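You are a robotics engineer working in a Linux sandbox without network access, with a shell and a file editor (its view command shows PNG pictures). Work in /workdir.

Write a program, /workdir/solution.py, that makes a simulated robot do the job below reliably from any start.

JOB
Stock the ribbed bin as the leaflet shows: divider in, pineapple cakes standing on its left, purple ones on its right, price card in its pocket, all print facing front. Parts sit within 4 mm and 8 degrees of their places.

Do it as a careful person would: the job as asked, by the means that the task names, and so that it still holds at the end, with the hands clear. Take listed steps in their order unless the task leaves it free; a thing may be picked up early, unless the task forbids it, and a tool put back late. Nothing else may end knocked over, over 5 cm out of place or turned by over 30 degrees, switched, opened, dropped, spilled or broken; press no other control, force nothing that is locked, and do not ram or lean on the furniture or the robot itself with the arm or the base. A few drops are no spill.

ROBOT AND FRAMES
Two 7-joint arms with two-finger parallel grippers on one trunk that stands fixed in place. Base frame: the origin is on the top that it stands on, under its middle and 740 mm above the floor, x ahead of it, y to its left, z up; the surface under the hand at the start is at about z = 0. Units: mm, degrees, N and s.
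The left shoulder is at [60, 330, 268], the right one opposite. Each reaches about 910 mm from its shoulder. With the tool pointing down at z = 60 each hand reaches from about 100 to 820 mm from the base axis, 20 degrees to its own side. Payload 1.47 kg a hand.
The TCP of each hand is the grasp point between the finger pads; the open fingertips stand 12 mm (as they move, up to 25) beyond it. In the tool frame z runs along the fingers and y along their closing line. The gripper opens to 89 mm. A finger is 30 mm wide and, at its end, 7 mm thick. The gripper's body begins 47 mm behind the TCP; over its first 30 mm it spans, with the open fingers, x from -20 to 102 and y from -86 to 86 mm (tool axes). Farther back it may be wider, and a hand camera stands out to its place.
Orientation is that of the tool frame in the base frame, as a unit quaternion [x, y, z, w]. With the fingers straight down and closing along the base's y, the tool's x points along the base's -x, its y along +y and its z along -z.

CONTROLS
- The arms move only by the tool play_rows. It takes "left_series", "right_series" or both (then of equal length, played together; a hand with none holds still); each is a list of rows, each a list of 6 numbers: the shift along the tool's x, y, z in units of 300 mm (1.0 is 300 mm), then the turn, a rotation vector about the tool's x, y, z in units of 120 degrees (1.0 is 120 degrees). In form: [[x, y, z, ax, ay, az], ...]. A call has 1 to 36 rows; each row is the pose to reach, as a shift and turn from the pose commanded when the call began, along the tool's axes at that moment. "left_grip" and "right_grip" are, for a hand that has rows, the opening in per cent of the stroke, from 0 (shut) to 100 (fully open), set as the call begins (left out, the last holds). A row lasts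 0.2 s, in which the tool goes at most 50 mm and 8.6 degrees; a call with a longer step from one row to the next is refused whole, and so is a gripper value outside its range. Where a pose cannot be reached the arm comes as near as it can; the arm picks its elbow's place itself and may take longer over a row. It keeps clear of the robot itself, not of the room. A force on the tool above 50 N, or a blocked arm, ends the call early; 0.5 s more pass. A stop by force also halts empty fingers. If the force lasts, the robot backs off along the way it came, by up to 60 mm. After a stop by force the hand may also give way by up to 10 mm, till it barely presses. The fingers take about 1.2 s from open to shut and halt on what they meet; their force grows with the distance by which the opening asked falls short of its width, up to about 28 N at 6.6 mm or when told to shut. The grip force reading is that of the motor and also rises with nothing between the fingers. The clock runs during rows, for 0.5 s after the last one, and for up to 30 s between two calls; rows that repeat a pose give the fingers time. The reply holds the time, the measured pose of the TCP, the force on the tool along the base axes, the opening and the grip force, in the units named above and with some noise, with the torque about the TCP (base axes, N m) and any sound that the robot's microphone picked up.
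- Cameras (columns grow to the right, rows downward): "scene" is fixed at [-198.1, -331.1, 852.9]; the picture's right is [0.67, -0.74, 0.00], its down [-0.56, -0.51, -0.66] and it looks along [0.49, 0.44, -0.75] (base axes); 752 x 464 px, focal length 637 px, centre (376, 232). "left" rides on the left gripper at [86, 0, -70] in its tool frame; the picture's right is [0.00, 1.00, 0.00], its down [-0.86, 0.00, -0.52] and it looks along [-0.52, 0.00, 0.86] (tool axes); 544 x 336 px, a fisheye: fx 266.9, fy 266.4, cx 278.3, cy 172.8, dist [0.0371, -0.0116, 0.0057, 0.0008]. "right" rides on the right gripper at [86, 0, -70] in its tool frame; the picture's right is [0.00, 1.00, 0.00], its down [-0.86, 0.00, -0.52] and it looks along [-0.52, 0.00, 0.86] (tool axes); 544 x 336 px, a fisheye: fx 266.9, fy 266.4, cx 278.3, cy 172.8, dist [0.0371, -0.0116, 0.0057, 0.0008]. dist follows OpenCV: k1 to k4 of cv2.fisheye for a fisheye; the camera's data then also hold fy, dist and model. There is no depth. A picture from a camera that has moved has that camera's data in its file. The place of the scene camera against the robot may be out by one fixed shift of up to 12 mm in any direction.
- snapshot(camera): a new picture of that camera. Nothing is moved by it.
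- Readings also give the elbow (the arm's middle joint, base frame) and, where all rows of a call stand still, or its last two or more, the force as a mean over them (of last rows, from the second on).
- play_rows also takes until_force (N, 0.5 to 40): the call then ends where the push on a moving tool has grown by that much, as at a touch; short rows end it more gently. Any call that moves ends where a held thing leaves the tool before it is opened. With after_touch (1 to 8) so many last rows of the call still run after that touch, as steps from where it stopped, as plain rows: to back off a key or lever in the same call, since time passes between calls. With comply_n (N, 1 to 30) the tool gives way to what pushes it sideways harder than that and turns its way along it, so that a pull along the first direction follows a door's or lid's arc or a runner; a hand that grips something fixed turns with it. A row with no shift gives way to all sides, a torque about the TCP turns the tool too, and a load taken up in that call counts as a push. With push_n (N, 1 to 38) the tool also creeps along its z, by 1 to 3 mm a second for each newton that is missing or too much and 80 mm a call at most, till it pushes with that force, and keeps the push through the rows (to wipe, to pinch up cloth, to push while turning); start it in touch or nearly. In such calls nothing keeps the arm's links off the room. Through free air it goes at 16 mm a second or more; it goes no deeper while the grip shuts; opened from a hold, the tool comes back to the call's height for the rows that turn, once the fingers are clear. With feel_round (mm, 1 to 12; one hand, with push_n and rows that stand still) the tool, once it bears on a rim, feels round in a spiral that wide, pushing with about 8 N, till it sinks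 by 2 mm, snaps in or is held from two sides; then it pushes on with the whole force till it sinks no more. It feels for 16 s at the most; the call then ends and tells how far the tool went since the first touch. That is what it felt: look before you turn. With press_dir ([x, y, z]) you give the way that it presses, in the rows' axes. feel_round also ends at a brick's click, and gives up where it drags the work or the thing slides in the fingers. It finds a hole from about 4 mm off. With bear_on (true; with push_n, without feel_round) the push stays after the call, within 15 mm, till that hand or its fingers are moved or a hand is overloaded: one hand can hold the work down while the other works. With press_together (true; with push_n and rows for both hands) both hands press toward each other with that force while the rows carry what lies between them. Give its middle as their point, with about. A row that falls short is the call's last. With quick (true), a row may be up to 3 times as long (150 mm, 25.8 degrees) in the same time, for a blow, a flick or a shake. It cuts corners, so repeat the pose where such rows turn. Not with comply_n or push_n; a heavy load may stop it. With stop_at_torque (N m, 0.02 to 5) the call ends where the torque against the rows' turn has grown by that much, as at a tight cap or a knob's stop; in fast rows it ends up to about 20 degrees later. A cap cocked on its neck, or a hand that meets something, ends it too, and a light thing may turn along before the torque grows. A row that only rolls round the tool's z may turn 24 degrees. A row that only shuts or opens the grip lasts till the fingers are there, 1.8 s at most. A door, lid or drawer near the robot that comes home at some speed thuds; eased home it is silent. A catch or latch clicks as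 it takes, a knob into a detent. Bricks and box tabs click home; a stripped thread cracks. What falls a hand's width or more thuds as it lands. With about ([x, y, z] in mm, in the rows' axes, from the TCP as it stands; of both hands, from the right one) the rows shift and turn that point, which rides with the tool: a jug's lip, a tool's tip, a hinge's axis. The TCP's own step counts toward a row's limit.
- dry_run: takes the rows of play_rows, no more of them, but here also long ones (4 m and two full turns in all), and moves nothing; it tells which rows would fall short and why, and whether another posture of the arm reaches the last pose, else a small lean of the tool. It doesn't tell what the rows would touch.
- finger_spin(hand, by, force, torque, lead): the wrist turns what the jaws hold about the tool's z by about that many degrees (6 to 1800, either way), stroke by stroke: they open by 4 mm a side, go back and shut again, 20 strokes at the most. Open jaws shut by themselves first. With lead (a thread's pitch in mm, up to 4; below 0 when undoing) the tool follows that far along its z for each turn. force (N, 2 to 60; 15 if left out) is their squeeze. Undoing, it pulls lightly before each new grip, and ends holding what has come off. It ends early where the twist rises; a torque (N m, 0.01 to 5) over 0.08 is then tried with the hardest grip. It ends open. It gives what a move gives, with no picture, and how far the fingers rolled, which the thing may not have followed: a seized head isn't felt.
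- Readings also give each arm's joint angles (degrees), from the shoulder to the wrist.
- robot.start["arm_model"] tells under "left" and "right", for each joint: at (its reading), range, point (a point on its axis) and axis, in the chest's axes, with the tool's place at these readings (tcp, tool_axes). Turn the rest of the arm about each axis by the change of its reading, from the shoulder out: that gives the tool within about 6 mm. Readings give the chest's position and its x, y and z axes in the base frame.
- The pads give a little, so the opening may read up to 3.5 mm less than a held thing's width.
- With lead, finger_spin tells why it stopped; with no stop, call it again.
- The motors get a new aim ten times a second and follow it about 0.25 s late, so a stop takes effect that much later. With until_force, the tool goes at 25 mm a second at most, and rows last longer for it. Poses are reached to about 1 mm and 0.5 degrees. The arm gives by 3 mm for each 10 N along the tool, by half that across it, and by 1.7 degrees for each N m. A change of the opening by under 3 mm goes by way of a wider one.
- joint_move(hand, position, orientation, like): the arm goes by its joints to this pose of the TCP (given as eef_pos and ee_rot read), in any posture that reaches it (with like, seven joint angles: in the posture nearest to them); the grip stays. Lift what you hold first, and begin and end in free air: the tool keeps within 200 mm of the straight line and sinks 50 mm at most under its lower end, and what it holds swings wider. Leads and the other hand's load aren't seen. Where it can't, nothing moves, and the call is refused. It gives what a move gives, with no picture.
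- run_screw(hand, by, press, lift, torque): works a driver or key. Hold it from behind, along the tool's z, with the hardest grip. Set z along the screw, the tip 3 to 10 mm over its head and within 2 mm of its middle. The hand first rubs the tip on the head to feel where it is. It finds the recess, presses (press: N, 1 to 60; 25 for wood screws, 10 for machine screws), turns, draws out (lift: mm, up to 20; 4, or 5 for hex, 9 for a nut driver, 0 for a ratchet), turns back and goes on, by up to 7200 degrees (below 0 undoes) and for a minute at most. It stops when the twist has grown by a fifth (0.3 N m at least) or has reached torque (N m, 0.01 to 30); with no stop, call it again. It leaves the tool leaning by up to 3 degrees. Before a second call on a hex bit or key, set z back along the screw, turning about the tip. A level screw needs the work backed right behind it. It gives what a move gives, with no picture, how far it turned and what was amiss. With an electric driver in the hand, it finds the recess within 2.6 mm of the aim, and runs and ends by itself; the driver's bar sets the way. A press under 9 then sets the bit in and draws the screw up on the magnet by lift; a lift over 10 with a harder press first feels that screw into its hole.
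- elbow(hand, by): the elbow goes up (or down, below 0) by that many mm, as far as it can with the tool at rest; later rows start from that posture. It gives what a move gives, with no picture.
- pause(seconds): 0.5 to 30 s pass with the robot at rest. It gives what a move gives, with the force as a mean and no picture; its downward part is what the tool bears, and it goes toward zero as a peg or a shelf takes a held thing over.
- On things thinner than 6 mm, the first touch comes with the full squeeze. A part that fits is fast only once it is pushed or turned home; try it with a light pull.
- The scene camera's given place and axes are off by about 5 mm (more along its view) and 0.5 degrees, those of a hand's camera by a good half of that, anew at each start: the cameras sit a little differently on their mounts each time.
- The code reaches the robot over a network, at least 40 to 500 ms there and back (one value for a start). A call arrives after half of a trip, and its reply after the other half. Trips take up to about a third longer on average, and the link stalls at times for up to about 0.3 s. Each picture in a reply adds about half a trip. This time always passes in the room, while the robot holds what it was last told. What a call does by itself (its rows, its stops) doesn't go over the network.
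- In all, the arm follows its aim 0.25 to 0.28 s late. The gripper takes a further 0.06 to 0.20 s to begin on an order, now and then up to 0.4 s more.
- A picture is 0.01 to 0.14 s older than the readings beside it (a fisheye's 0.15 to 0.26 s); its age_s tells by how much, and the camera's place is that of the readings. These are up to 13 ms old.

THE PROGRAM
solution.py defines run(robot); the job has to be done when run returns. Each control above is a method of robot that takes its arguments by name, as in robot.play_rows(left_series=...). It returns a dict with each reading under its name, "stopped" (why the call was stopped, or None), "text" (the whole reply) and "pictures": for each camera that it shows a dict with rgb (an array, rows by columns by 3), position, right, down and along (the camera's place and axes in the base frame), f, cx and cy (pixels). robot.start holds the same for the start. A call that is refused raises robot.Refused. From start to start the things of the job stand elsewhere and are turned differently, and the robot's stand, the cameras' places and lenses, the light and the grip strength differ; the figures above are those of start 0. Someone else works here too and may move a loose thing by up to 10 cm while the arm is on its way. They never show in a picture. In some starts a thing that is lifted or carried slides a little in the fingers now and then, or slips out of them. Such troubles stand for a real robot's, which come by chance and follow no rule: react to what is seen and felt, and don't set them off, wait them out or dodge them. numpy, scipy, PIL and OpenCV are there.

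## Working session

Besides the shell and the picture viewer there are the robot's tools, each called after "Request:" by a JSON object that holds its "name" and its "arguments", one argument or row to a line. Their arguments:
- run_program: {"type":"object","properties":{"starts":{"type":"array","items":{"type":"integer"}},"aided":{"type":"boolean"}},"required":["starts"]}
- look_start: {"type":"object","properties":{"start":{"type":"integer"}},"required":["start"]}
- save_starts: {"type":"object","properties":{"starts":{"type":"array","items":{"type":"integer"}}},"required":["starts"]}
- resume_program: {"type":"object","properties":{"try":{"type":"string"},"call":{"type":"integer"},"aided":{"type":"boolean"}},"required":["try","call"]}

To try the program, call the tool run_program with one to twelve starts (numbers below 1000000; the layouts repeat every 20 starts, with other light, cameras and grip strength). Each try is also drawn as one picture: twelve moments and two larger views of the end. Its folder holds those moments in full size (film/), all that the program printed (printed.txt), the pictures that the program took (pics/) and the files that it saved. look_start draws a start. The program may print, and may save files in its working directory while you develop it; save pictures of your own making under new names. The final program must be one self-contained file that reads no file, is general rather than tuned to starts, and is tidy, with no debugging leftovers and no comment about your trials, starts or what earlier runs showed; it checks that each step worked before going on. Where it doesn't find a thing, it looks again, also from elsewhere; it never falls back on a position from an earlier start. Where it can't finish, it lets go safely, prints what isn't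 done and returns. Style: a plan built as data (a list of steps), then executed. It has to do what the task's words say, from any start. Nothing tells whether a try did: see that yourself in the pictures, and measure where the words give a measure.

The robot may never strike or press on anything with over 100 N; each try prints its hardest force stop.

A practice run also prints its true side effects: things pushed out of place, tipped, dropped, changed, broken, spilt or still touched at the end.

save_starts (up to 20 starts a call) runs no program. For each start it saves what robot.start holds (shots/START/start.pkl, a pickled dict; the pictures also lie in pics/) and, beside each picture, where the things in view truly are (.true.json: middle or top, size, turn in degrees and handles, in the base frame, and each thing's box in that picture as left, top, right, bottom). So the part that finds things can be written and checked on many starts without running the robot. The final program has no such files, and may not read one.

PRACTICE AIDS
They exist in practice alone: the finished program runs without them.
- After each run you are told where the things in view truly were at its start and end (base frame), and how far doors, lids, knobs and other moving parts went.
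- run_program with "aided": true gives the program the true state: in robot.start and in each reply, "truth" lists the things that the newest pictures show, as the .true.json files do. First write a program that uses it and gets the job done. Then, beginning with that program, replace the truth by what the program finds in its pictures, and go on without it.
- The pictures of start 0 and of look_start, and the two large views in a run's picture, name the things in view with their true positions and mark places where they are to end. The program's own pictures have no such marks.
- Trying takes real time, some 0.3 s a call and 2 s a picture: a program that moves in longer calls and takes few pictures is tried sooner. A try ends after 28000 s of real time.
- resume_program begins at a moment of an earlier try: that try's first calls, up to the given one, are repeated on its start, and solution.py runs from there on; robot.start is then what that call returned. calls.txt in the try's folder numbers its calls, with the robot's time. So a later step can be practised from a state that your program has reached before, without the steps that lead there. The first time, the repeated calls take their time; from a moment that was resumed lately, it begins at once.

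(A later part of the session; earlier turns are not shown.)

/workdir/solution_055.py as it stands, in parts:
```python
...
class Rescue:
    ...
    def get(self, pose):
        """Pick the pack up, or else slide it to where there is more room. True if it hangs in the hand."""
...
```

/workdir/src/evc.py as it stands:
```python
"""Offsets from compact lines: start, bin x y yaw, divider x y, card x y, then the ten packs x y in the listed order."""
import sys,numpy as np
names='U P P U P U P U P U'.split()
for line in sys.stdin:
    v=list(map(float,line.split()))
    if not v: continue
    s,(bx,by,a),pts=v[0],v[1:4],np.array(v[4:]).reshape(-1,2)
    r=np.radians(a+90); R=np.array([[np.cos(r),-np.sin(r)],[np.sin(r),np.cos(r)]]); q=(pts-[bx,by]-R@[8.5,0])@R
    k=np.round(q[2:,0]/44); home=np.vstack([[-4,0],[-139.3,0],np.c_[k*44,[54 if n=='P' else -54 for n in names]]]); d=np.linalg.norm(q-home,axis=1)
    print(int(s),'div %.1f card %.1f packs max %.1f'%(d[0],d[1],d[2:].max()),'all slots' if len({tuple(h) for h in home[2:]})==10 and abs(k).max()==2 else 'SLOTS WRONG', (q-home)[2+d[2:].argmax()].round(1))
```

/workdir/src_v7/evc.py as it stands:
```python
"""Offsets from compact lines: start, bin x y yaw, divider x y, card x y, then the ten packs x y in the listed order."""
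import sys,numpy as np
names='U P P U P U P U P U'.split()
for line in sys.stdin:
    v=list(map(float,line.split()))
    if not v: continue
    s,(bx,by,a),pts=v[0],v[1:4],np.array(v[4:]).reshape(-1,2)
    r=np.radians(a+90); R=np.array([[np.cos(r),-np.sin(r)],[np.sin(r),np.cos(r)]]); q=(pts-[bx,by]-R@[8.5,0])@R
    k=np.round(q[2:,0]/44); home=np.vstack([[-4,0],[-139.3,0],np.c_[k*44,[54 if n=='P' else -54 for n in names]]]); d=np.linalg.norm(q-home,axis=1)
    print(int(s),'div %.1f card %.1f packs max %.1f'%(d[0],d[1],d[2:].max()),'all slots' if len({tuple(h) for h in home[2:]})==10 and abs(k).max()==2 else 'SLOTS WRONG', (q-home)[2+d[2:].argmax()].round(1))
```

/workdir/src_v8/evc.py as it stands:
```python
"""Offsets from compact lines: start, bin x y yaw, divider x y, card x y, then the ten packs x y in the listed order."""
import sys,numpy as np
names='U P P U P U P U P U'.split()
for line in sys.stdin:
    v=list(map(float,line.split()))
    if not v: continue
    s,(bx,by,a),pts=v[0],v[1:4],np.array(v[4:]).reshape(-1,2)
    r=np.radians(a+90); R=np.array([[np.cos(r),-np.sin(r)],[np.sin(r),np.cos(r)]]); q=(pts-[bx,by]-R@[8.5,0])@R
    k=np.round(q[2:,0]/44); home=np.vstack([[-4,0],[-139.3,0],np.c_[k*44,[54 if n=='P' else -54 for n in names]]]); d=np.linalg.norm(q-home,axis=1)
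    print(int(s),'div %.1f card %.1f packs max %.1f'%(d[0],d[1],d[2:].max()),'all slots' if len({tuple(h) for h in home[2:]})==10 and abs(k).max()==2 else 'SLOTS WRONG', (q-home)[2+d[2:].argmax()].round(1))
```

View /workdir/runs/055_start3007/film.png

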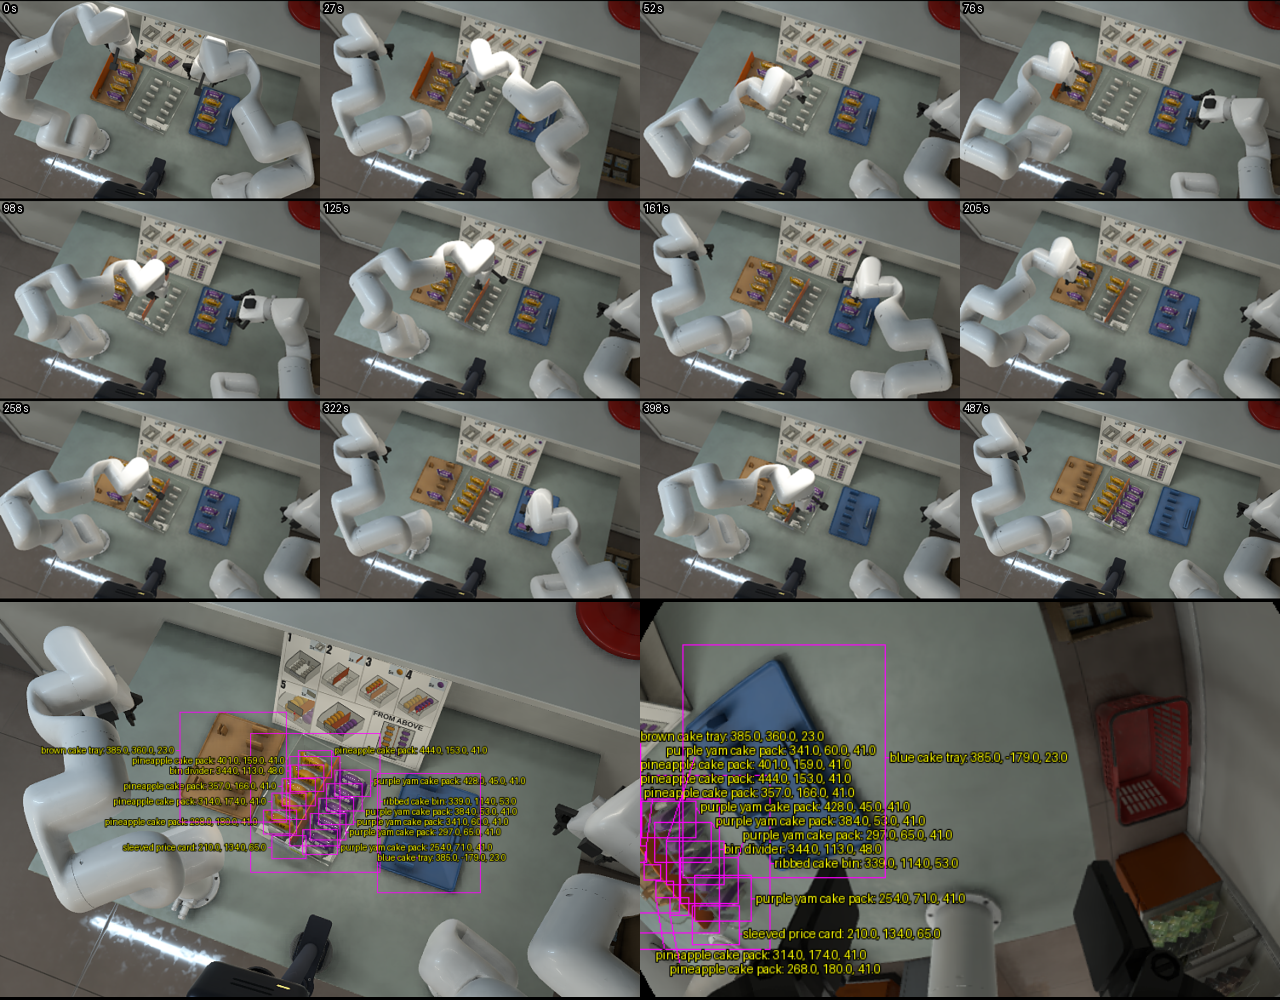

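Request:
{"name": "run_program", "arguments": {
  "starts": [3010,3011,3012,3013,3014,3015,3016,3017,3018,3019]
}}

```text
start 3010: the program ran to its end; ended at 628 s after 381 calls; force stops 0; side effects: none; picture: runs/056_start3010/film.png
truly, at the start (base frame, mm): ribbed cake bin middle [262.0, 82.0, 53.0], turned -82.0 degrees; bin divider middle [273.0, 459.0, 52.0], turned -88.0 degrees; sleeved price card middle [285.0, -245.0, 37.0], turned -180.0 degrees; purple yam cake pack middle [189.0, 355.0, 45.0], turned -88.0 degrees; pineapple cake pack middle [233.0, 357.0, 45.0], turned -88.0 degrees; pineapple cake pack middle [277.0, 358.0, 45.0], turned 92.0 degrees; purple yam cake pack middle [321.0, 360.0, 45.0], turned -88.0 degrees; pineapple cake pack middle [365.0, 362.0, 45.0], turned -88.0 degrees; purple yam cake pack middle [197.0, -145.0, 45.0], turned 90.0 degrees; pineapple cake pack middle [241.0, -145.0, 45.0], turned -90.0 degrees; purple yam cake pack middle [285.0, -145.0, 45.0], turned -90.0 degrees; pineapple cake pack middle [329.0, -145.0, 45.0], turned -90.0 degrees; purple yam cake pack middle [373.0, -145.0, 45.0], turned -90.0 degrees; cake display leaflet middle [530.0, 79.0, 133.0], turned -91.0 degrees; brown cake tray middle [276.0, 393.0, 23.0], turned -88.0 degrees; blue cake tray middle [285.0, -180.0, 23.0], turned -90.0 degrees
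truly, at the end (base frame, mm): ribbed cake bin middle [269.0, 83.0, 53.0], turned -82.0 degrees; bin divider middle [273.0, 83.0, 48.0], turned -82.0 degrees; sleeved price card middle [139.0, 65.0, 65.0], turned -82.0 degrees; purple yam cake pack middle [328.0, 37.0, 41.0], turned -82.0 degrees; pineapple cake pack middle [227.0, 132.0, 41.0], turned -82.0 degrees; pineapple cake pack middle [182.0, 126.0, 41.0], turned -82.0 degrees; purple yam cake pack middle [286.0, 31.0, 41.0], turned -82.0 degrees; pineapple cake pack middle [271.0, 137.0, 41.0], turned -82.0 degrees; purple yam cake pack middle [373.0, 42.0, 41.0], turned -82.0 degrees; pineapple cake pack middle [358.0, 150.0, 41.0], turned -82.0 degrees; purple yam cake pack middle [197.0, 19.0, 41.0], turned -82.0 degrees; pineapple cake pack middle [314.0, 143.0, 41.0], turned -82.0 degrees; purple yam cake pack middle [242.0, 26.0, 41.0], turned -82.0 degrees; brown cake tray middle [276.0, 393.0, 23.0], turned -88.0 degrees; blue cake tray middle [285.0, -179.0, 23.0], turned -90.0 degrees
Done: divider in its guides
Done: pineapple cake in slot 5 from the front
Done: pineapple cake in slot 4 from the front
Done: pineapple cake in slot 3 from the front
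Done: pineapple cake in slot 2 from the front
The pineapple slipped out of the fingers.
The pineapple slipped out of the fingers.
Done: pineapple cake in slot 1 from the front
Done: purple cake in slot 5 from the front
Done: purple cake in slot 4 from the front
Done: purple cake in slot 3 from the front
Done: purple cake in slot 2 from the front
Done: purple cake in slot 1 from the front
Done: price card in its pocket

start 3011: the program ran to its end; ended at 456 s after 306 calls; force stops 0; side effects: none; picture: runs/056_start3011/film.png
truly, at the start (base frame, mm): ribbed cake bin middle [230.0, 38.0, 53.0], turned -76.0 degrees; bin divider middle [285.0, 376.0, 52.0], turned -90.0 degrees; sleeved price card middle [285.0, -295.0, 37.0], turned -180.0 degrees; purple yam cake pack middle [197.0, 275.0, 45.0], turned -90.0 degrees; pineapple cake pack middle [241.0, 275.0, 45.0], turned -90.0 degrees; pineapple cake pack middle [285.0, 275.0, 45.0], turned 90.0 degrees; purple yam cake pack middle [329.0, 275.0, 45.0], turned -90.0 degrees; pineapple cake pack middle [373.0, 275.0, 45.0], turned -90.0 degrees; purple yam cake pack middle [197.0, -195.0, 45.0], turned 90.0 degrees; pineapple cake pack middle [241.0, -195.0, 45.0], turned -90.0 degrees; purple yam cake pack middle [285.0, -195.0, 45.0], turned -90.0 degrees; pineapple cake pack middle [329.0, -195.0, 45.0], turned -90.0 degrees; purple yam cake pack middle [373.0, -195.0, 45.0], turned -90.0 degrees; cake display leaflet middle [526.0, 40.0, 133.0], turned -90.0 degrees; blue cake tray middle [285.0, -230.0, 23.0], turned -90.0 degrees; brown cake tray middle [285.0, 310.0, 23.0], turned -90.0 degrees
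truly, at the end (base frame, mm): ribbed cake bin middle [236.0, 39.0, 53.0], turned -76.0 degrees; bin divider middle [241.0, 40.0, 48.0], turned -76.0 degrees; purple yam cake pack middle [344.0, 10.0, 41.0], turned -76.0 degrees; pineapple cake pack middle [275.0, 104.0, 41.0], turned -76.0 degrees; pineapple cake pack middle [318.0, 116.0, 41.0], turned -76.0 degrees; purple yam cake pack middle [259.0, -12.0, 41.0], turned -76.0 degrees; pineapple cake pack middle [232.0, 93.0, 41.0], turned -76.0 degrees; purple yam cake pack middle [302.0, -1.0, 41.0], turned -76.0 degrees; pineapple cake pack middle [190.0, 82.0, 41.0], turned -76.0 degrees; purple yam cake pack middle [173.0, -32.0, 41.0], turned -76.0 degrees; pineapple cake pack middle [147.0, 73.0, 41.0], turned -76.0 degrees; purple yam cake pack middle [216.0, -21.0, 41.0], turned -76.0 degrees; blue cake tray middle [285.0, -229.0, 23.0], turned -90.0 degrees; brown cake tray middle [285.0, 310.0, 23.0], turned -90.0 degrees
Done: divider in its guides
Done: pineapple cake in slot 5 from the front
Done: pineapple cake in slot 4 from the front
Done: pineapple cake in slot 3 from the front
Done: pineapple cake in slot 2 from the front
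Done: pineapple cake in slot 1 from the front
Done: purple cake in slot 5 from the front
Done: purple cake in slot 4 from the front
Done: purple cake in slot 3 from the front
Done: purple cake in slot 2 from the front
Done: purple cake in slot 1 from the front
Done: price card in its pocket

start 3012: the program ran to its end; ended at 524 s after 305 calls; force stops 0; side effects: none; picture: runs/056_start3012/film.png
truly, at the start (base frame, mm): ribbed cake bin middle [314.0, 105.0, 53.0], turned -87.0 degrees; bin divider middle [335.0, 426.0, 52.0], turned -90.0 degrees; sleeved price card middle [335.0, -245.0, 37.0], turned -180.0 degrees; purple yam cake pack middle [247.0, 325.0, 45.0], turned -90.0 degrees; pineapple cake pack middle [291.0, 325.0, 45.0], turned -90.0 degrees; pineapple cake pack middle [335.0, 325.0, 45.0], turned 90.0 degrees; purple yam cake pack middle [379.0, 325.0, 45.0], turned -90.0 degrees; pineapple cake pack middle [423.0, 325.0, 45.0], turned -90.0 degrees; purple yam cake pack middle [247.0, -145.0, 45.0], turned 90.0 degrees; pineapple cake pack middle [291.0, -145.0, 45.0], turned -90.0 degrees; purple yam cake pack middle [335.0, -145.0, 45.0], turned -90.0 degrees; pineapple cake pack middle [379.0, -145.0, 45.0], turned -90.0 degrees; purple yam cake pack middle [423.0, -145.0, 45.0], turned -90.0 degrees; brown cake tray middle [335.0, 360.0, 23.0], turned -90.0 degrees; blue cake tray middle [335.0, -180.0, 23.0], turned -90.0 degrees; cake display leaflet middle [576.0, 90.0, 133.0], turned -90.0 degrees
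truly, at the end (base frame, mm): ribbed cake bin middle [322.0, 107.0, 53.0], turned -87.0 degrees; bin divider middle [326.0, 108.0, 48.0], turned -87.0 degrees; sleeved price card middle [190.0, 101.0, 65.0], turned -87.0 degrees; purple yam cake pack middle [290.0, 51.0, 41.0], turned -87.0 degrees; pineapple cake pack middle [239.0, 157.0, 41.0], turned -87.0 degrees; pineapple cake pack middle [329.0, 163.0, 41.0], turned -87.0 degrees; purple yam cake pack middle [244.0, 49.0, 41.0], turned -87.0 degrees; pineapple cake pack middle [284.0, 159.0, 41.0], turned -87.0 degrees; purple yam cake pack middle [422.0, 58.0, 41.0], turned -87.0 degrees; pineapple cake pack middle [373.0, 163.0, 41.0], turned -87.0 degrees; purple yam cake pack middle [378.0, 56.0, 41.0], turned -87.0 degrees; pineapple cake pack middle [417.0, 166.0, 41.0], turned -87.0 degrees; purple yam cake pack middle [334.0, 52.0, 41.0], turned -87.0 degrees; brown cake tray middle [335.0, 360.0, 23.0], turned -90.0 degrees; blue cake tray middle [335.0, -180.0, 23.0], turned -90.0 degrees
Done: divider in its guides
Done: pineapple cake in slot 5 from the front
Done: pineapple cake in slot 4 from the front
Done: pineapple cake in slot 3 from the front
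Done: pineapple cake in slot 2 from the front
Done: pineapple cake in slot 1 from the front
Done: purple cake in slot 5 from the front
Done: purple cake in slot 4 from the front
Done: purple cake in slot 3 from the front
Done: purple cake in slot 2 from the front
Done: purple cake in slot 1 from the front
Done: price card in its pocket

start 3013: the program ran to its end; ended at 551 s after 301 calls; force stops 0; side effects: none; picture: runs/056_start3013/film.png
truly, at the start (base frame, mm): ribbed cake bin middle [359.0, -42.0, 53.0], turned -86.0 degrees; bin divider middle [382.0, 318.0, 52.0], turned -92.0 degrees; sleeved price card middle [385.0, -345.0, 37.0], turned -180.0 degrees; purple yam cake pack middle [290.0, 220.0, 45.0], turned -92.0 degrees; pineapple cake pack middle [334.0, 218.0, 45.0], turned -92.0 degrees; pineapple cake pack middle [378.0, 217.0, 45.0], turned 88.0 degrees; purple yam cake pack middle [422.0, 215.0, 45.0], turned -92.0 degrees; pineapple cake pack middle [466.0, 213.0, 45.0], turned -92.0 degrees; purple yam cake pack middle [297.0, -245.0, 45.0], turned 90.0 degrees; pineapple cake pack middle [341.0, -245.0, 45.0], turned -90.0 degrees; purple yam cake pack middle [385.0, -245.0, 45.0], turned -90.0 degrees; pineapple cake pack middle [429.0, -245.0, 45.0], turned -90.0 degrees; purple yam cake pack middle [473.0, -245.0, 45.0], turned -90.0 degrees; blue cake tray middle [385.0, -280.0, 23.0], turned -90.0 degrees; brown cake tray middle [380.0, 252.0, 23.0], turned -92.0 degrees; cake display leaflet middle [626.0, -10.0, 133.0], turned -90.0 degrees
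truly, at the end (base frame, mm): ribbed cake bin middle [362.0, -42.0, 53.0], turned -86.0 degrees; bin divider middle [368.0, -41.0, 48.0], turned -86.0 degrees; sleeved price card middle [232.0, -51.0, 65.0], turned -86.0 degrees; purple yam cake pack middle [464.0, -89.0, 41.0], turned -86.0 degrees; pineapple cake pack middle [365.0, 12.0, 41.0], turned -86.0 degrees; pineapple cake pack middle [454.0, 21.0, 41.0], turned -86.0 degrees; purple yam cake pack middle [419.0, -91.0, 41.0], turned -86.0 degrees; pineapple cake pack middle [412.0, 16.0, 41.0], turned -86.0 degrees; purple yam cake pack middle [376.0, -95.0, 41.0], turned -86.0 degrees; pineapple cake pack middle [324.0, 11.0, 41.0], turned -86.0 degrees; purple yam cake pack middle [332.0, -97.0, 41.0], turned -86.0 degrees; pineapple cake pack middle [280.0, 7.0, 41.0], turned -85.0 degrees; purple yam cake pack middle [288.0, -100.0, 41.0], turned -86.0 degrees; blue cake tray middle [385.0, -279.0, 23.0], turned -90.0 degrees; brown cake tray middle [380.0, 252.0, 23.0], turned -92.0 degrees
The divider has slid in the fingers.
Done: divider in its guides
Done: pineapple cake in slot 5 from the front
Done: pineapple cake in slot 4 from the front
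Done: pineapple cake in slot 3 from the front
Done: pineapple cake in slot 2 from the front
Done: pineapple cake in slot 1 from the front
Done: purple cake in slot 5 from the front
Done: purple cake in slot 4 from the front
Done: purple cake in slot 3 from the front
Done: purple cake in slot 2 from the front
Done: purple cake in slot 1 from the front
Done: price card in its pocket

start 3014: the program ran to its end; ended at 477 s after 316 calls; force stops 0; side effects: none; picture: runs/056_start3014/film.png
truly, at the start (base frame, mm): ribbed cake bin middle [258.0, 164.0, 53.0], turned -95.0 degrees; bin divider middle [285.0, 476.0, 52.0], turned -90.0 degrees; sleeved price card middle [285.0, -195.0, 37.0], turned -180.0 degrees; purple yam cake pack middle [197.0, 375.0, 45.0], turned -90.0 degrees; pineapple cake pack middle [241.0, 375.0, 45.0], turned -90.0 degrees; pineapple cake pack middle [285.0, 375.0, 45.0], turned 90.0 degrees; purple yam cake pack middle [329.0, 375.0, 45.0], turned -90.0 degrees; pineapple cake pack middle [373.0, 375.0, 45.0], turned -90.0 degrees; purple yam cake pack middle [197.0, -95.0, 45.0], turned 90.0 degrees; pineapple cake pack middle [241.0, -95.0, 45.0], turned -90.0 degrees; purple yam cake pack middle [285.0, -95.0, 45.0], turned -90.0 degrees; pineapple cake pack middle [329.0, -95.0, 45.0], turned -90.0 degrees; purple yam cake pack middle [373.0, -95.0, 45.0], turned -90.0 degrees; cake display leaflet middle [530.0, 118.0, 133.0], turned -89.0 degrees; blue cake tray middle [285.0, -130.0, 23.0], turned -90.0 degrees
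truly, at the end (base frame, mm): ribbed cake bin middle [262.0, 164.0, 53.0], turned -95.0 degrees; bin divider middle [268.0, 163.0, 48.0], turned -95.0 degrees; sleeved price card middle [132.0, 175.0, 65.0], turned -95.0 degrees; purple yam cake pack middle [224.0, 113.0, 41.0], turned -95.0 degrees; pineapple cake pack middle [233.0, 220.0, 41.0], turned -95.0 degrees; pineapple cake pack middle [277.0, 216.0, 41.0], turned -95.0 degrees; purple yam cake pack middle [180.0, 118.0, 41.0], turned -95.0 degrees; pineapple cake pack middle [188.0, 223.0, 41.0], turned -95.0 degrees; purple yam cake pack middle [268.0, 109.0, 41.0], turned -95.0 degrees; pineapple cake pack middle [364.0, 208.0, 41.0], turned -95.0 degrees; purple yam cake pack middle [356.0, 102.0, 41.0], turned -95.0 degrees; pineapple cake pack middle [320.0, 212.0, 41.0], turned -95.0 degrees; purple yam cake pack middle [312.0, 106.0, 41.0], turned -95.0 degrees; brown cake tray middle [285.0, 410.0, 23.0], turned -90.0 degrees; blue cake tray middle [285.0, -130.0, 23.0], turned -90.0 degrees
Done: divider in its guides
Done: pineapple cake in slot 5 from the front
Done: pineapple cake in slot 4 from the front
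Done: pineapple cake in slot 3 from the front
Done: pineapple cake in slot 2 from the front
Done: pineapple cake in slot 1 from the front
Done: purple cake in slot 5 from the front
Done: purple cake in slot 4 from the front
Done: purple cake in slot 3 from the front
Done: purple cake in slot 2 from the front
Done: purple cake in slot 1 from the front
Done: price card in its pocket

start 3015: the program ran to its end; ended at 507 s after 303 calls; force stops 0; side effects: none; picture: runs/056_start3015/film.png
truly, at the start (base frame, mm): ribbed cake bin middle [279.0, 190.0, 53.0], turned -102.0 degrees; bin divider middle [335.0, 526.0, 52.0], turned -90.0 degrees; sleeved price card middle [335.0, -145.0, 37.0], turned -180.0 degrees; purple yam cake pack middle [247.0, 425.0, 45.0], turned -90.0 degrees; pineapple cake pack middle [291.0, 425.0, 45.0], turned -90.0 degrees; pineapple cake pack middle [335.0, 425.0, 45.0], turned 90.0 degrees; purple yam cake pack middle [379.0, 425.0, 45.0], turned -90.0 degrees; pineapple cake pack middle [423.0, 425.0, 45.0], turned -90.0 degrees; purple yam cake pack middle [247.0, -45.0, 45.0], turned 90.0 degrees; pineapple cake pack middle [291.0, -45.0, 45.0], turned -90.0 degrees; purple yam cake pack middle [335.0, -45.0, 45.0], turned -90.0 degrees; pineapple cake pack middle [379.0, -45.0, 45.0], turned -90.0 degrees; purple yam cake pack middle [423.0, -45.0, 45.0], turned -90.0 degrees; cake display leaflet middle [576.0, 190.0, 133.0], turned -90.0 degrees; brown cake tray middle [335.0, 460.0, 23.0], turned -90.0 degrees; blue cake tray middle [335.0, -80.0, 23.0], turned -90.0 degrees
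truly, at the end (base frame, mm): ribbed cake bin middle [283.0, 189.0, 53.0], turned -102.0 degrees; bin divider middle [288.0, 188.0, 48.0], turned -102.0 degrees; sleeved price card middle [155.0, 216.0, 65.0], turned -102.0 degrees; purple yam cake pack middle [238.0, 143.0, 41.0], turned -102.0 degrees; pineapple cake pack middle [218.0, 259.0, 41.0], turned -102.0 degrees; pineapple cake pack middle [261.0, 248.0, 41.0], turned -102.0 degrees; purple yam cake pack middle [193.0, 152.0, 41.0], turned -102.0 degrees; pineapple cake pack middle [303.0, 240.0, 41.0], turned -102.0 degrees; purple yam cake pack middle [367.0, 115.0, 41.0], turned -102.0 degrees; pineapple cake pack middle [390.0, 220.0, 41.0], turned -102.0 degrees; purple yam cake pack middle [324.0, 124.0, 41.0], turned -102.0 degrees; pineapple cake pack middle [348.0, 231.0, 41.0], turned -102.0 degrees; purple yam cake pack middle [281.0, 134.0, 41.0], turned -102.0 degrees; brown cake tray middle [335.0, 460.0, 23.0], turned -90.0 degrees
Done: divider in its guides
Done: pineapple cake in slot 5 from the front
Done: pineapple cake in slot 4 from the front
Done: pineapple cake in slot 3 from the front
Done: pineapple cake in slot 2 from the front
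Done: pineapple cake in slot 1 from the front
Done: purple cake in slot 5 from the front
Done: purple cake in slot 4 from the front
Done: purple cake in slot 3 from the front
Done: purple cake in slot 2 from the front
Done: purple cake in slot 1 from the front
Done: price card in its pocket

start 3016: the program ran to its end; ended at 496 s after 339 calls; force stops 0; side effects: none; picture: runs/056_start3016/film.png
truly, at the start (base frame, mm): ribbed cake bin middle [359.0, 145.0, 53.0], turned -95.0 degrees; bin divider middle [384.0, 486.0, 52.0], turned -92.0 degrees; sleeved price card middle [385.0, -195.0, 37.0], turned -180.0 degrees; purple yam cake pack middle [292.0, 389.0, 45.0], turned -92.0 degrees; pineapple cake pack middle [336.0, 387.0, 45.0], turned -92.0 degrees; pineapple cake pack middle [380.0, 385.0, 45.0], turned 88.0 degrees; purple yam cake pack middle [424.0, 384.0, 45.0], turned -92.0 degrees; pineapple cake pack middle [468.0, 382.0, 45.0], turned -92.0 degrees; purple yam cake pack middle [297.0, -95.0, 45.0], turned 90.0 degrees; pineapple cake pack middle [341.0, -95.0, 45.0], turned -90.0 degrees; purple yam cake pack middle [385.0, -95.0, 45.0], turned -90.0 degrees; pineapple cake pack middle [429.0, -95.0, 45.0], turned -90.0 degrees; purple yam cake pack middle [473.0, -95.0, 45.0], turned -90.0 degrees; brown cake tray middle [381.0, 420.0, 23.0], turned -92.0 degrees; cake display leaflet middle [626.0, 140.0, 133.0], turned -90.0 degrees; blue cake tray middle [385.0, -130.0, 23.0], turned -90.0 degrees
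truly, at the end (base frame, mm): ribbed cake bin middle [365.0, 145.0, 53.0], turned -95.0 degrees; bin divider middle [370.0, 144.0, 48.0], turned -95.0 degrees; sleeved price card middle [235.0, 154.0, 65.0], turned -95.0 degrees; purple yam cake pack middle [327.0, 93.0, 41.0], turned -95.0 degrees; pineapple cake pack middle [335.0, 201.0, 41.0], turned -95.0 degrees; pineapple cake pack middle [379.0, 197.0, 41.0], turned -95.0 degrees; purple yam cake pack middle [281.0, 97.0, 41.0], turned -95.0 degrees; pineapple cake pack middle [290.0, 205.0, 41.0], turned -95.0 degrees; purple yam cake pack middle [370.0, 90.0, 41.0], turned -95.0 degrees; pineapple cake pack middle [467.0, 190.0, 41.0], turned -95.0 degrees; purple yam cake pack middle [414.0, 86.0, 41.0], turned -95.0 degrees; pineapple cake pack middle [423.0, 195.0, 41.0], turned -95.0 degrees; purple yam cake pack middle [458.0, 82.0, 41.0], turned -95.0 degrees; brown cake tray middle [381.0, 420.0, 23.0], turned -92.0 degrees; blue cake tray middle [385.0, -130.0, 23.0], turned -90.0 degrees
Done: divider in its guides
Done: pineapple cake in slot 5 from the front
Done: pineapple cake in slot 4 from the front
Done: pineapple cake in slot 3 from the front
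Done: pineapple cake in slot 2 from the front
Done: pineapple cake in slot 1 from the front
Done: purple cake in slot 5 from the front
Done: purple cake in slot 4 from the front
Done: purple cake in slot 3 from the front
Done: purple cake in slot 2 from the front
Done: purple cake in slot 1 from the front
Done: price card in its pocket

start 3017: the program ran to its end; ended at 621 s after 311 calls; force stops 0; side effects: none; picture: runs/056_start3017/film.png
truly, at the start (base frame, mm): ribbed cake bin middle [363.0, 202.0, 53.0], turned -99.0 degrees; bin divider middle [385.0, 526.0, 52.0], turned -90.0 degrees; sleeved price card middle [385.0, -145.0, 37.0], turned -180.0 degrees; purple yam cake pack middle [297.0, 425.0, 45.0], turned -90.0 degrees; pineapple cake pack middle [341.0, 425.0, 45.0], turned -90.0 degrees; pineapple cake pack middle [385.0, 425.0, 45.0], turned 90.0 degrees; purple yam cake pack middle [429.0, 425.0, 45.0], turned -90.0 degrees; pineapple cake pack middle [473.0, 425.0, 45.0], turned -90.0 degrees; purple yam cake pack middle [297.0, -45.0, 45.0], turned 90.0 degrees; pineapple cake pack middle [341.0, -45.0, 45.0], turned -90.0 degrees; purple yam cake pack middle [385.0, -45.0, 45.0], turned -90.0 degrees; pineapple cake pack middle [429.0, -45.0, 45.0], turned -90.0 degrees; purple yam cake pack middle [473.0, -45.0, 45.0], turned -90.0 degrees; blue cake tray middle [385.0, -80.0, 23.0], turned -90.0 degrees; cake display leaflet middle [632.0, 170.0, 133.0], turned -91.0 degrees; brown cake tray middle [385.0, 460.0, 23.0], turned -90.0 degrees
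truly, at the end (base frame, mm): ribbed cake bin middle [368.0, 201.0, 53.0], turned -99.0 degrees; bin divider middle [374.0, 201.0, 48.0], turned -99.0 degrees; sleeved price card middle [239.0, 221.0, 65.0], turned -98.0 degrees; purple yam cake pack middle [326.0, 153.0, 41.0], turned -99.0 degrees; pineapple cake pack middle [342.0, 261.0, 41.0], turned -99.0 degrees; pineapple cake pack middle [299.0, 268.0, 41.0], turned -99.0 degrees; purple yam cake pack middle [281.0, 160.0, 41.0], turned -99.0 degrees; pineapple cake pack middle [473.0, 240.0, 41.0], turned -99.0 degrees; purple yam cake pack middle [413.0, 141.0, 41.0], turned -99.0 degrees; pineapple cake pack middle [386.0, 253.0, 41.0], turned -99.0 degrees; purple yam cake pack middle [370.0, 148.0, 41.0], turned -99.0 degrees; pineapple cake pack middle [429.0, 246.0, 41.0], turned -99.0 degrees; purple yam cake pack middle [456.0, 133.0, 41.0], turned -99.0 degrees; brown cake tray middle [385.0, 460.0, 23.0], turned -90.0 degrees
Done: divider in its guides
Done: pineapple cake in slot 5 from the front
Done: pineapple cake in slot 4 from the front
Done: pineapple cake in slot 3 from the front
Done: pineapple cake in slot 2 from the front
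Done: pineapple cake in slot 1 from the front
Done: purple cake in slot 5 from the front
Done: purple cake in slot 4 from the front
Done: purple cake in slot 3 from the front
Done: purple cake in slot 2 from the front
Done: purple cake in slot 1 from the front
Done: price card in its pocket

start 3018: the program ran to its end; ended at 584 s after 375 calls; force stops 0; side effects: none; picture: runs/056_start3018/film.png
truly, at the start (base frame, mm): ribbed cake bin middle [338.0, 152.0, 53.0], turned 108.0 degrees; bin divider middle [382.0, 487.0, 52.0], turned -92.0 degrees; sleeved price card middle [385.0, -195.0, 37.0], turned -180.0 degrees; purple yam cake pack middle [291.0, 389.0, 45.0], turned -92.0 degrees; pineapple cake pack middle [335.0, 387.0, 45.0], turned -92.0 degrees; pineapple cake pack middle [379.0, 386.0, 45.0], turned 88.0 degrees; purple yam cake pack middle [423.0, 384.0, 45.0], turned -92.0 degrees; pineapple cake pack middle [467.0, 383.0, 45.0], turned -92.0 degrees; purple yam cake pack middle [297.0, -95.0, 45.0], turned 90.0 degrees; pineapple cake pack middle [341.0, -95.0, 45.0], turned -90.0 degrees; purple yam cake pack middle [385.0, -95.0, 45.0], turned -90.0 degrees; pineapple cake pack middle [429.0, -95.0, 45.0], turned -90.0 degrees; purple yam cake pack middle [473.0, -95.0, 45.0], turned -90.0 degrees; cake display leaflet middle [626.0, 140.0, 133.0], turned -90.0 degrees; brown cake tray middle [380.0, 421.0, 23.0], turned -92.0 degrees; blue cake tray middle [385.0, -130.0, 23.0], turned -90.0 degrees
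truly, at the end (base frame, mm): ribbed cake bin middle [334.0, 152.0, 53.0], turned 108.0 degrees; bin divider middle [329.0, 150.0, 48.0], turned -72.0 degrees; sleeved price card middle [458.0, 193.0, 65.0], turned 108.0 degrees; purple yam cake pack middle [308.0, 199.0, 41.0], turned 108.0 degrees; pineapple cake pack middle [300.0, 83.0, 41.0], turned 108.0 degrees; pineapple cake pack middle [384.0, 111.0, 41.0], turned 108.0 degrees; purple yam cake pack middle [225.0, 172.0, 41.0], turned 108.0 degrees; pineapple cake pack middle [342.0, 97.0, 41.0], turned 108.0 degrees; purple yam cake pack middle [266.0, 186.0, 41.0], turned 108.0 degrees; pineapple cake pack middle [427.0, 127.0, 41.0], turned 108.0 degrees; purple yam cake pack middle [350.0, 214.0, 41.0], turned 108.0 degrees; pineapple cake pack middle [258.0, 70.0, 41.0], turned 108.0 degrees; purple yam cake pack middle [393.0, 229.0, 41.0], turned 108.0 degrees; brown cake tray middle [380.0, 421.0, 23.0], turned -92.0 degrees; blue cake tray middle [385.0, -129.0, 23.0], turned -90.0 degrees
Done: divider in its guides
Done: pineapple cake in slot 5 from the front
The pineapple slipped out of the fingers.
Done: pineapple cake in slot 4 from the front
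Done: pineapple cake in slot 3 from the front
Done: pineapple cake in slot 2 from the front
Done: pineapple cake in slot 1 from the front
Done: purple cake in slot 5 from the front
Done: purple cake in slot 4 from the front
The purple slipped out of the fingers.
Done: purple cake in slot 3 from the front
Done: purple cake in slot 2 from the front
Done: purple cake in slot 1 from the front
Done: price card in its pocket

start 3019: the program ran to its end; ended at 573 s after 308 calls; force stops 0; side effects: none; picture: runs/056_start3019/film.png
truly, at the start (base frame, mm): ribbed cake bin middle [300.0, 1.0, 53.0], turned -75.0 degrees; bin divider middle [333.0, 357.0, 52.0], turned -90.0 degrees; sleeved price card middle [335.0, -345.0, 37.0], turned -180.0 degrees; purple yam cake pack middle [244.0, 256.0, 45.0], turned -90.0 degrees; pineapple cake pack middle [288.0, 256.0, 45.0], turned -90.0 degrees; pineapple cake pack middle [332.0, 256.0, 45.0], turned 90.0 degrees; purple yam cake pack middle [376.0, 255.0, 45.0], turned -90.0 degrees; pineapple cake pack middle [420.0, 255.0, 45.0], turned -90.0 degrees; purple yam cake pack middle [247.0, -245.0, 45.0], turned 90.0 degrees; pineapple cake pack middle [291.0, -245.0, 45.0], turned -90.0 degrees; purple yam cake pack middle [335.0, -245.0, 45.0], turned -90.0 degrees; pineapple cake pack middle [379.0, -245.0, 45.0], turned -90.0 degrees; purple yam cake pack middle [423.0, -245.0, 45.0], turned -90.0 degrees; brown cake tray middle [332.0, 291.0, 23.0], turned -90.0 degrees; cake display leaflet middle [576.0, -10.0, 133.0], turned -90.0 degrees; blue cake tray middle [335.0, -280.0, 23.0], turned -90.0 degrees
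truly, at the end (base frame, mm): ribbed cake bin middle [305.0, 2.0, 53.0], turned -76.0 degrees; bin divider middle [310.0, 3.0, 48.0], turned -76.0 degrees; sleeved price card middle [179.0, -31.0, 65.0], turned -76.0 degrees; purple yam cake pack middle [413.0, -27.0, 41.0], turned -76.0 degrees; pineapple cake pack middle [343.0, 67.0, 41.0], turned -76.0 degrees; pineapple cake pack middle [301.0, 55.0, 41.0], turned -76.0 degrees; purple yam cake pack middle [371.0, -38.0, 41.0], turned -76.0 degrees; pineapple cake pack middle [386.0, 77.0, 41.0], turned -76.0 degrees; purple yam cake pack middle [328.0, -47.0, 41.0], turned -76.0 degrees; pineapple cake pack middle [214.0, 34.0, 41.0], turned -76.0 degrees; purple yam cake pack middle [286.0, -60.0, 41.0], turned -76.0 degrees; pineapple cake pack middle [258.0, 46.0, 41.0], turned -76.0 degrees; purple yam cake pack middle [241.0, -70.0, 41.0], turned -76.0 degrees; blue cake tray middle [335.0, -279.0, 23.0], turned -90.0 degrees; brown cake tray middle [332.0, 291.0, 23.0], turned -90.0 degrees
Done: divider in its guides
Done: pineapple cake in slot 5 from the front
Done: pineapple cake in slot 4 from the front
Done: pineapple cake in slot 3 from the front
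Done: pineapple cake in slot 2 from the front
Done: pineapple cake in slot 1 from the front
Done: purple cake in slot 5 from the front
Done: purple cake in slot 4 from the front
Done: purple cake in slot 3 from the front
Done: purple cake in slot 2 from the front
Done: purple cake in slot 1 from the front
Done: price card in its pocket
```

```bash
cd /workdir && python src/evc.py <<'E'
3010 269 83 -82 273 83 139 65 328 37 227 132 182 126 286 31 271 137 373 42 358 150 197 19 314 143 242 26
3011 236 39 -76 241 40 0 0 344 10 275 104 318 116 259 -12 232 93 302 -1 190 82 173 -32 147 73 216 -21
3012 322 107 -87 326 108 190 101 290 51 239 157 329 163 244 49 284 159 422 58 373 163 378 56 417 166 334 52
3013 362 -42 -86 368 -41 232 -51 464 -89 365 12 454 21 419 -91 412 16 376 -95 324 11 332 -97 280 7 288 -100
3014 262 164 -95 268 163 132 175 224 113 233 220 277 216 180 118 188 223 268 109 364 208 356 102 320 212 312 106
3015 283 189 -102 288 188 155 216 238 143 218 259 261 248 193 152 303 240 367 115 390 220 324 124 348 231 281 134
3016 365 145 -95 370 144 235 154 327 93 335 201 379 197 281 97 290 205 370 90 467 190 414 86 423 195 458 82
3017 368 201 -99 374 201 239 221 326 153 342 261 299 268 281 160 473 240 413 141 386 253 370 148 429 246 456 133
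3018 334 152 108 329 150 458 193 308 199 300 83 384 111 225 172 342 97 266 186 427 127 350 214 258 70 393 229
3019 305 2 -76 310 3 179 -31 413 -27 343 67 301 55 371 -38 386 77 328 -47 214 34 286 -60 258 46 241 -70
E
tail -8 runs/056_start3011/calls.txt; cmp solution.py solution_055.py && cat > solution.py <<'E'
def run(robot):
    for c in ('left', 'right', 'scene'):
        for t in robot.snapshot(camera=c).get('truth') or []:
            if 'card' in t['name'] or 'ribbed' in t['name']: print(c, t)
E
```

```text
3010 div 0.8 card 0.5 packs max 1.6 all slots [0.8 1.3]
3011 div 0.6 card 109.3 packs max 2.0 all slots [ 1.9 -0.8]
3012 div 0.9 card 1.6 packs max 2.1 all slots [1.4 1.6]
3013 div 1.7 card 0.5 packs max 2.5 all slots [-0.3  2.4]
3014 div 1.6 card 0.5 packs max 2.6 all slots [2.5 0.4]
3015 div 0.6 card 0.2 packs max 2.4 all slots [2.3 0.6]
3016 div 0.8 card 2.4 packs max 2.4 all slots [ 2.2 -1.1]
3017 div 1.7 card 0.5 packs max 2.6 all slots [1.8 2. ]
3018 div 0.9 card 0.7 packs max 2.1 all slots [1.7 1.3]
3019 div 0.6 card 1.6 packs max 2.6 all slots [ 2.1 -1.6]
299 446.6 s play_rows
300 446.7 s snapshot
301 448.6 s joint_move
302 450.4 s play_rows
303 450.5 s snapshot
304 452.4 s play_rows
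305 453.8 s play_rows
306 456.3 s joint_move
```

Request:
{"name": "resume_program", "arguments": {
  "try": "056_start3011",
  "call": 303,
  "aided": true
}}

```text
start 3011: the program ran to its end; ended at 451 s after 3 calls; force stops 0; side effects: none; picture: runs/057_start3011/film.png
truly, at the start (base frame, mm): ribbed cake bin middle [230.0, 38.0, 53.0], turned -76.0 degrees; bin divider middle [285.0, 376.0, 52.0], turned -90.0 degrees; sleeved price card middle [285.0, -295.0, 37.0], turned -180.0 degrees; purple yam cake pack middle [197.0, 275.0, 45.0], turned -90.0 degrees; pineapple cake pack middle [241.0, 275.0, 45.0], turned -90.0 degrees; pineapple cake pack middle [285.0, 275.0, 45.0], turned 90.0 degrees; purple yam cake pack middle [329.0, 275.0, 45.0], turned -90.0 degrees; pineapple cake pack middle [373.0, 275.0, 45.0], turned -90.0 degrees; purple yam cake pack middle [197.0, -195.0, 45.0], turned 90.0 degrees; pineapple cake pack middle [241.0, -195.0, 45.0], turned -90.0 degrees; purple yam cake pack middle [285.0, -195.0, 45.0], turned -90.0 degrees; pineapple cake pack middle [329.0, -195.0, 45.0], turned -90.0 degrees; purple yam cake pack middle [373.0, -195.0, 45.0], turned -90.0 degrees; cake display leaflet middle [526.0, 40.0, 133.0], turned -90.0 degrees; blue cake tray middle [285.0, -230.0, 23.0], turned -90.0 degrees; brown cake tray middle [285.0, 310.0, 23.0], turned -90.0 degrees
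truly, at the end (base frame, mm): ribbed cake bin middle [236.0, 39.0, 53.0], turned -76.0 degrees; bin divider middle [241.0, 40.0, 48.0], turned -76.0 degrees; sleeved price card middle [110.0, 7.0, 65.0], turned -76.0 degrees; purple yam cake pack middle [344.0, 10.0, 41.0], turned -76.0 degrees; pineapple cake pack middle [275.0, 104.0, 41.0], turned -76.0 degrees; pineapple cake pack middle [318.0, 116.0, 41.0], turned -76.0 degrees; purple yam cake pack middle [259.0, -12.0, 41.0], turned -76.0 degrees; pineapple cake pack middle [232.0, 93.0, 41.0], turned -76.0 degrees; purple yam cake pack middle [302.0, -1.0, 41.0], turned -76.0 degrees; pineapple cake pack middle [190.0, 82.0, 41.0], turned -76.0 degrees; purple yam cake pack middle [173.0, -32.0, 41.0], turned -76.0 degrees; pineapple cake pack middle [147.0, 73.0, 41.0], turned -76.0 degrees; purple yam cake pack middle [216.0, -21.0, 41.0], turned -76.0 degrees; cake display leaflet middle [526.0, 40.0, 133.0], turned -90.0 degrees; brown cake tray middle [285.0, 310.0, 23.0], turned -90.0 degrees; blue cake tray middle [285.0, -229.0, 23.0], turned -90.0 degrees
left {'name': 'ribbed cake bin', 'centre': [236.0, 39.0, 53.0], 'size': [220.0, 271.0, 105.0], 'yaw': -76.0, 'tilt': 0, 'foot_top_z': [0.0, 105.0]}
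left {'name': 'sleeved price card', 'centre': [110.0, 7.0, 65.0], 'size': [90.0, 2.0, 54.0], 'yaw': -76.0, 'tilt': 0, 'foot_top_z': [38.0, 92.0]}
right {'name': 'ribbed cake bin', 'centre': [236.0, 39.0, 53.0], 'size': [220.0, 271.0, 105.0], 'yaw': -76.0, 'tilt': 0, 'foot_top_z': [0.0, 105.0]}
right {'name': 'sleeved price card', 'centre': [110.0, 7.0, 65.0], 'size': [90.0, 2.0, 54.0], 'yaw': -76.0, 'tilt': 0, 'foot_top_z': [38.0, 92.0]}
scene {'name': 'ribbed cake bin', 'centre': [236.0, 39.0, 53.0], 'size': [220.0, 271.0, 105.0], 'yaw': -76.0, 'tilt': 0, 'foot_top_z': [0.0, 105.0]}
scene {'name': 'sleeved price card', 'centre': [110.0, 7.0, 65.0], 'size': [90.0, 2.0, 54.0], 'yaw': -76.0, 'tilt': 0, 'foot_top_z': [38.0, 92.0]}
```

```bash
cd /workdir && cp solution_055.py solution.py && cmp solution.py runs/056_start3019/solution.py && echo "restored: same file as the last 20 tries" && python -m py_compile solution.py && python -m pyflakes solution.py; grep -n "open(\|truth\|imwrite\|pickle\|development" solution.py; echo "3011 236 39 -76 241 40 110 7 344 10 275 104 318 116 259 -12 232 93 302 -1 190 82 173 -32 147 73 216 -21" | python src/evc.py; grep -c "slipped out" runs/05[56]_*/printed.txt | grep -v ":0"; grep -l "has slid" runs/05[56]_*/printed.txt
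```

```text
restored: same file as the last 20 tries
3011 div 0.6 card 1.0 packs max 2.0 all slots [ 1.9 -0.8]
runs/055_start3000/printed.txt:1
runs/055_start3003/printed.txt:1
runs/056_start3010/printed.txt:2
runs/056_start3018/printed.txt:2
runs/056_start3013/printed.txt
python3.13: No module named pyflakes
```

View /workdir/runs/056_start3011/film/11_456s.png

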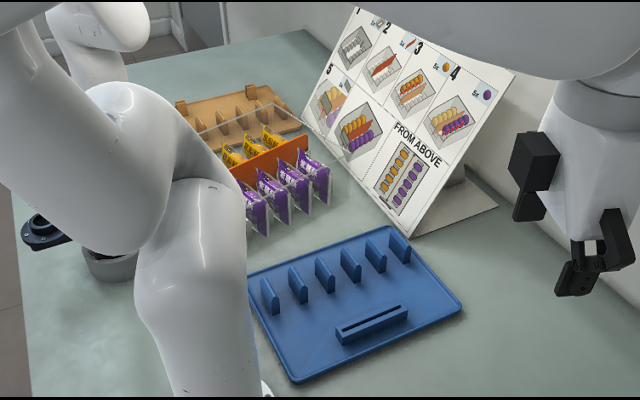

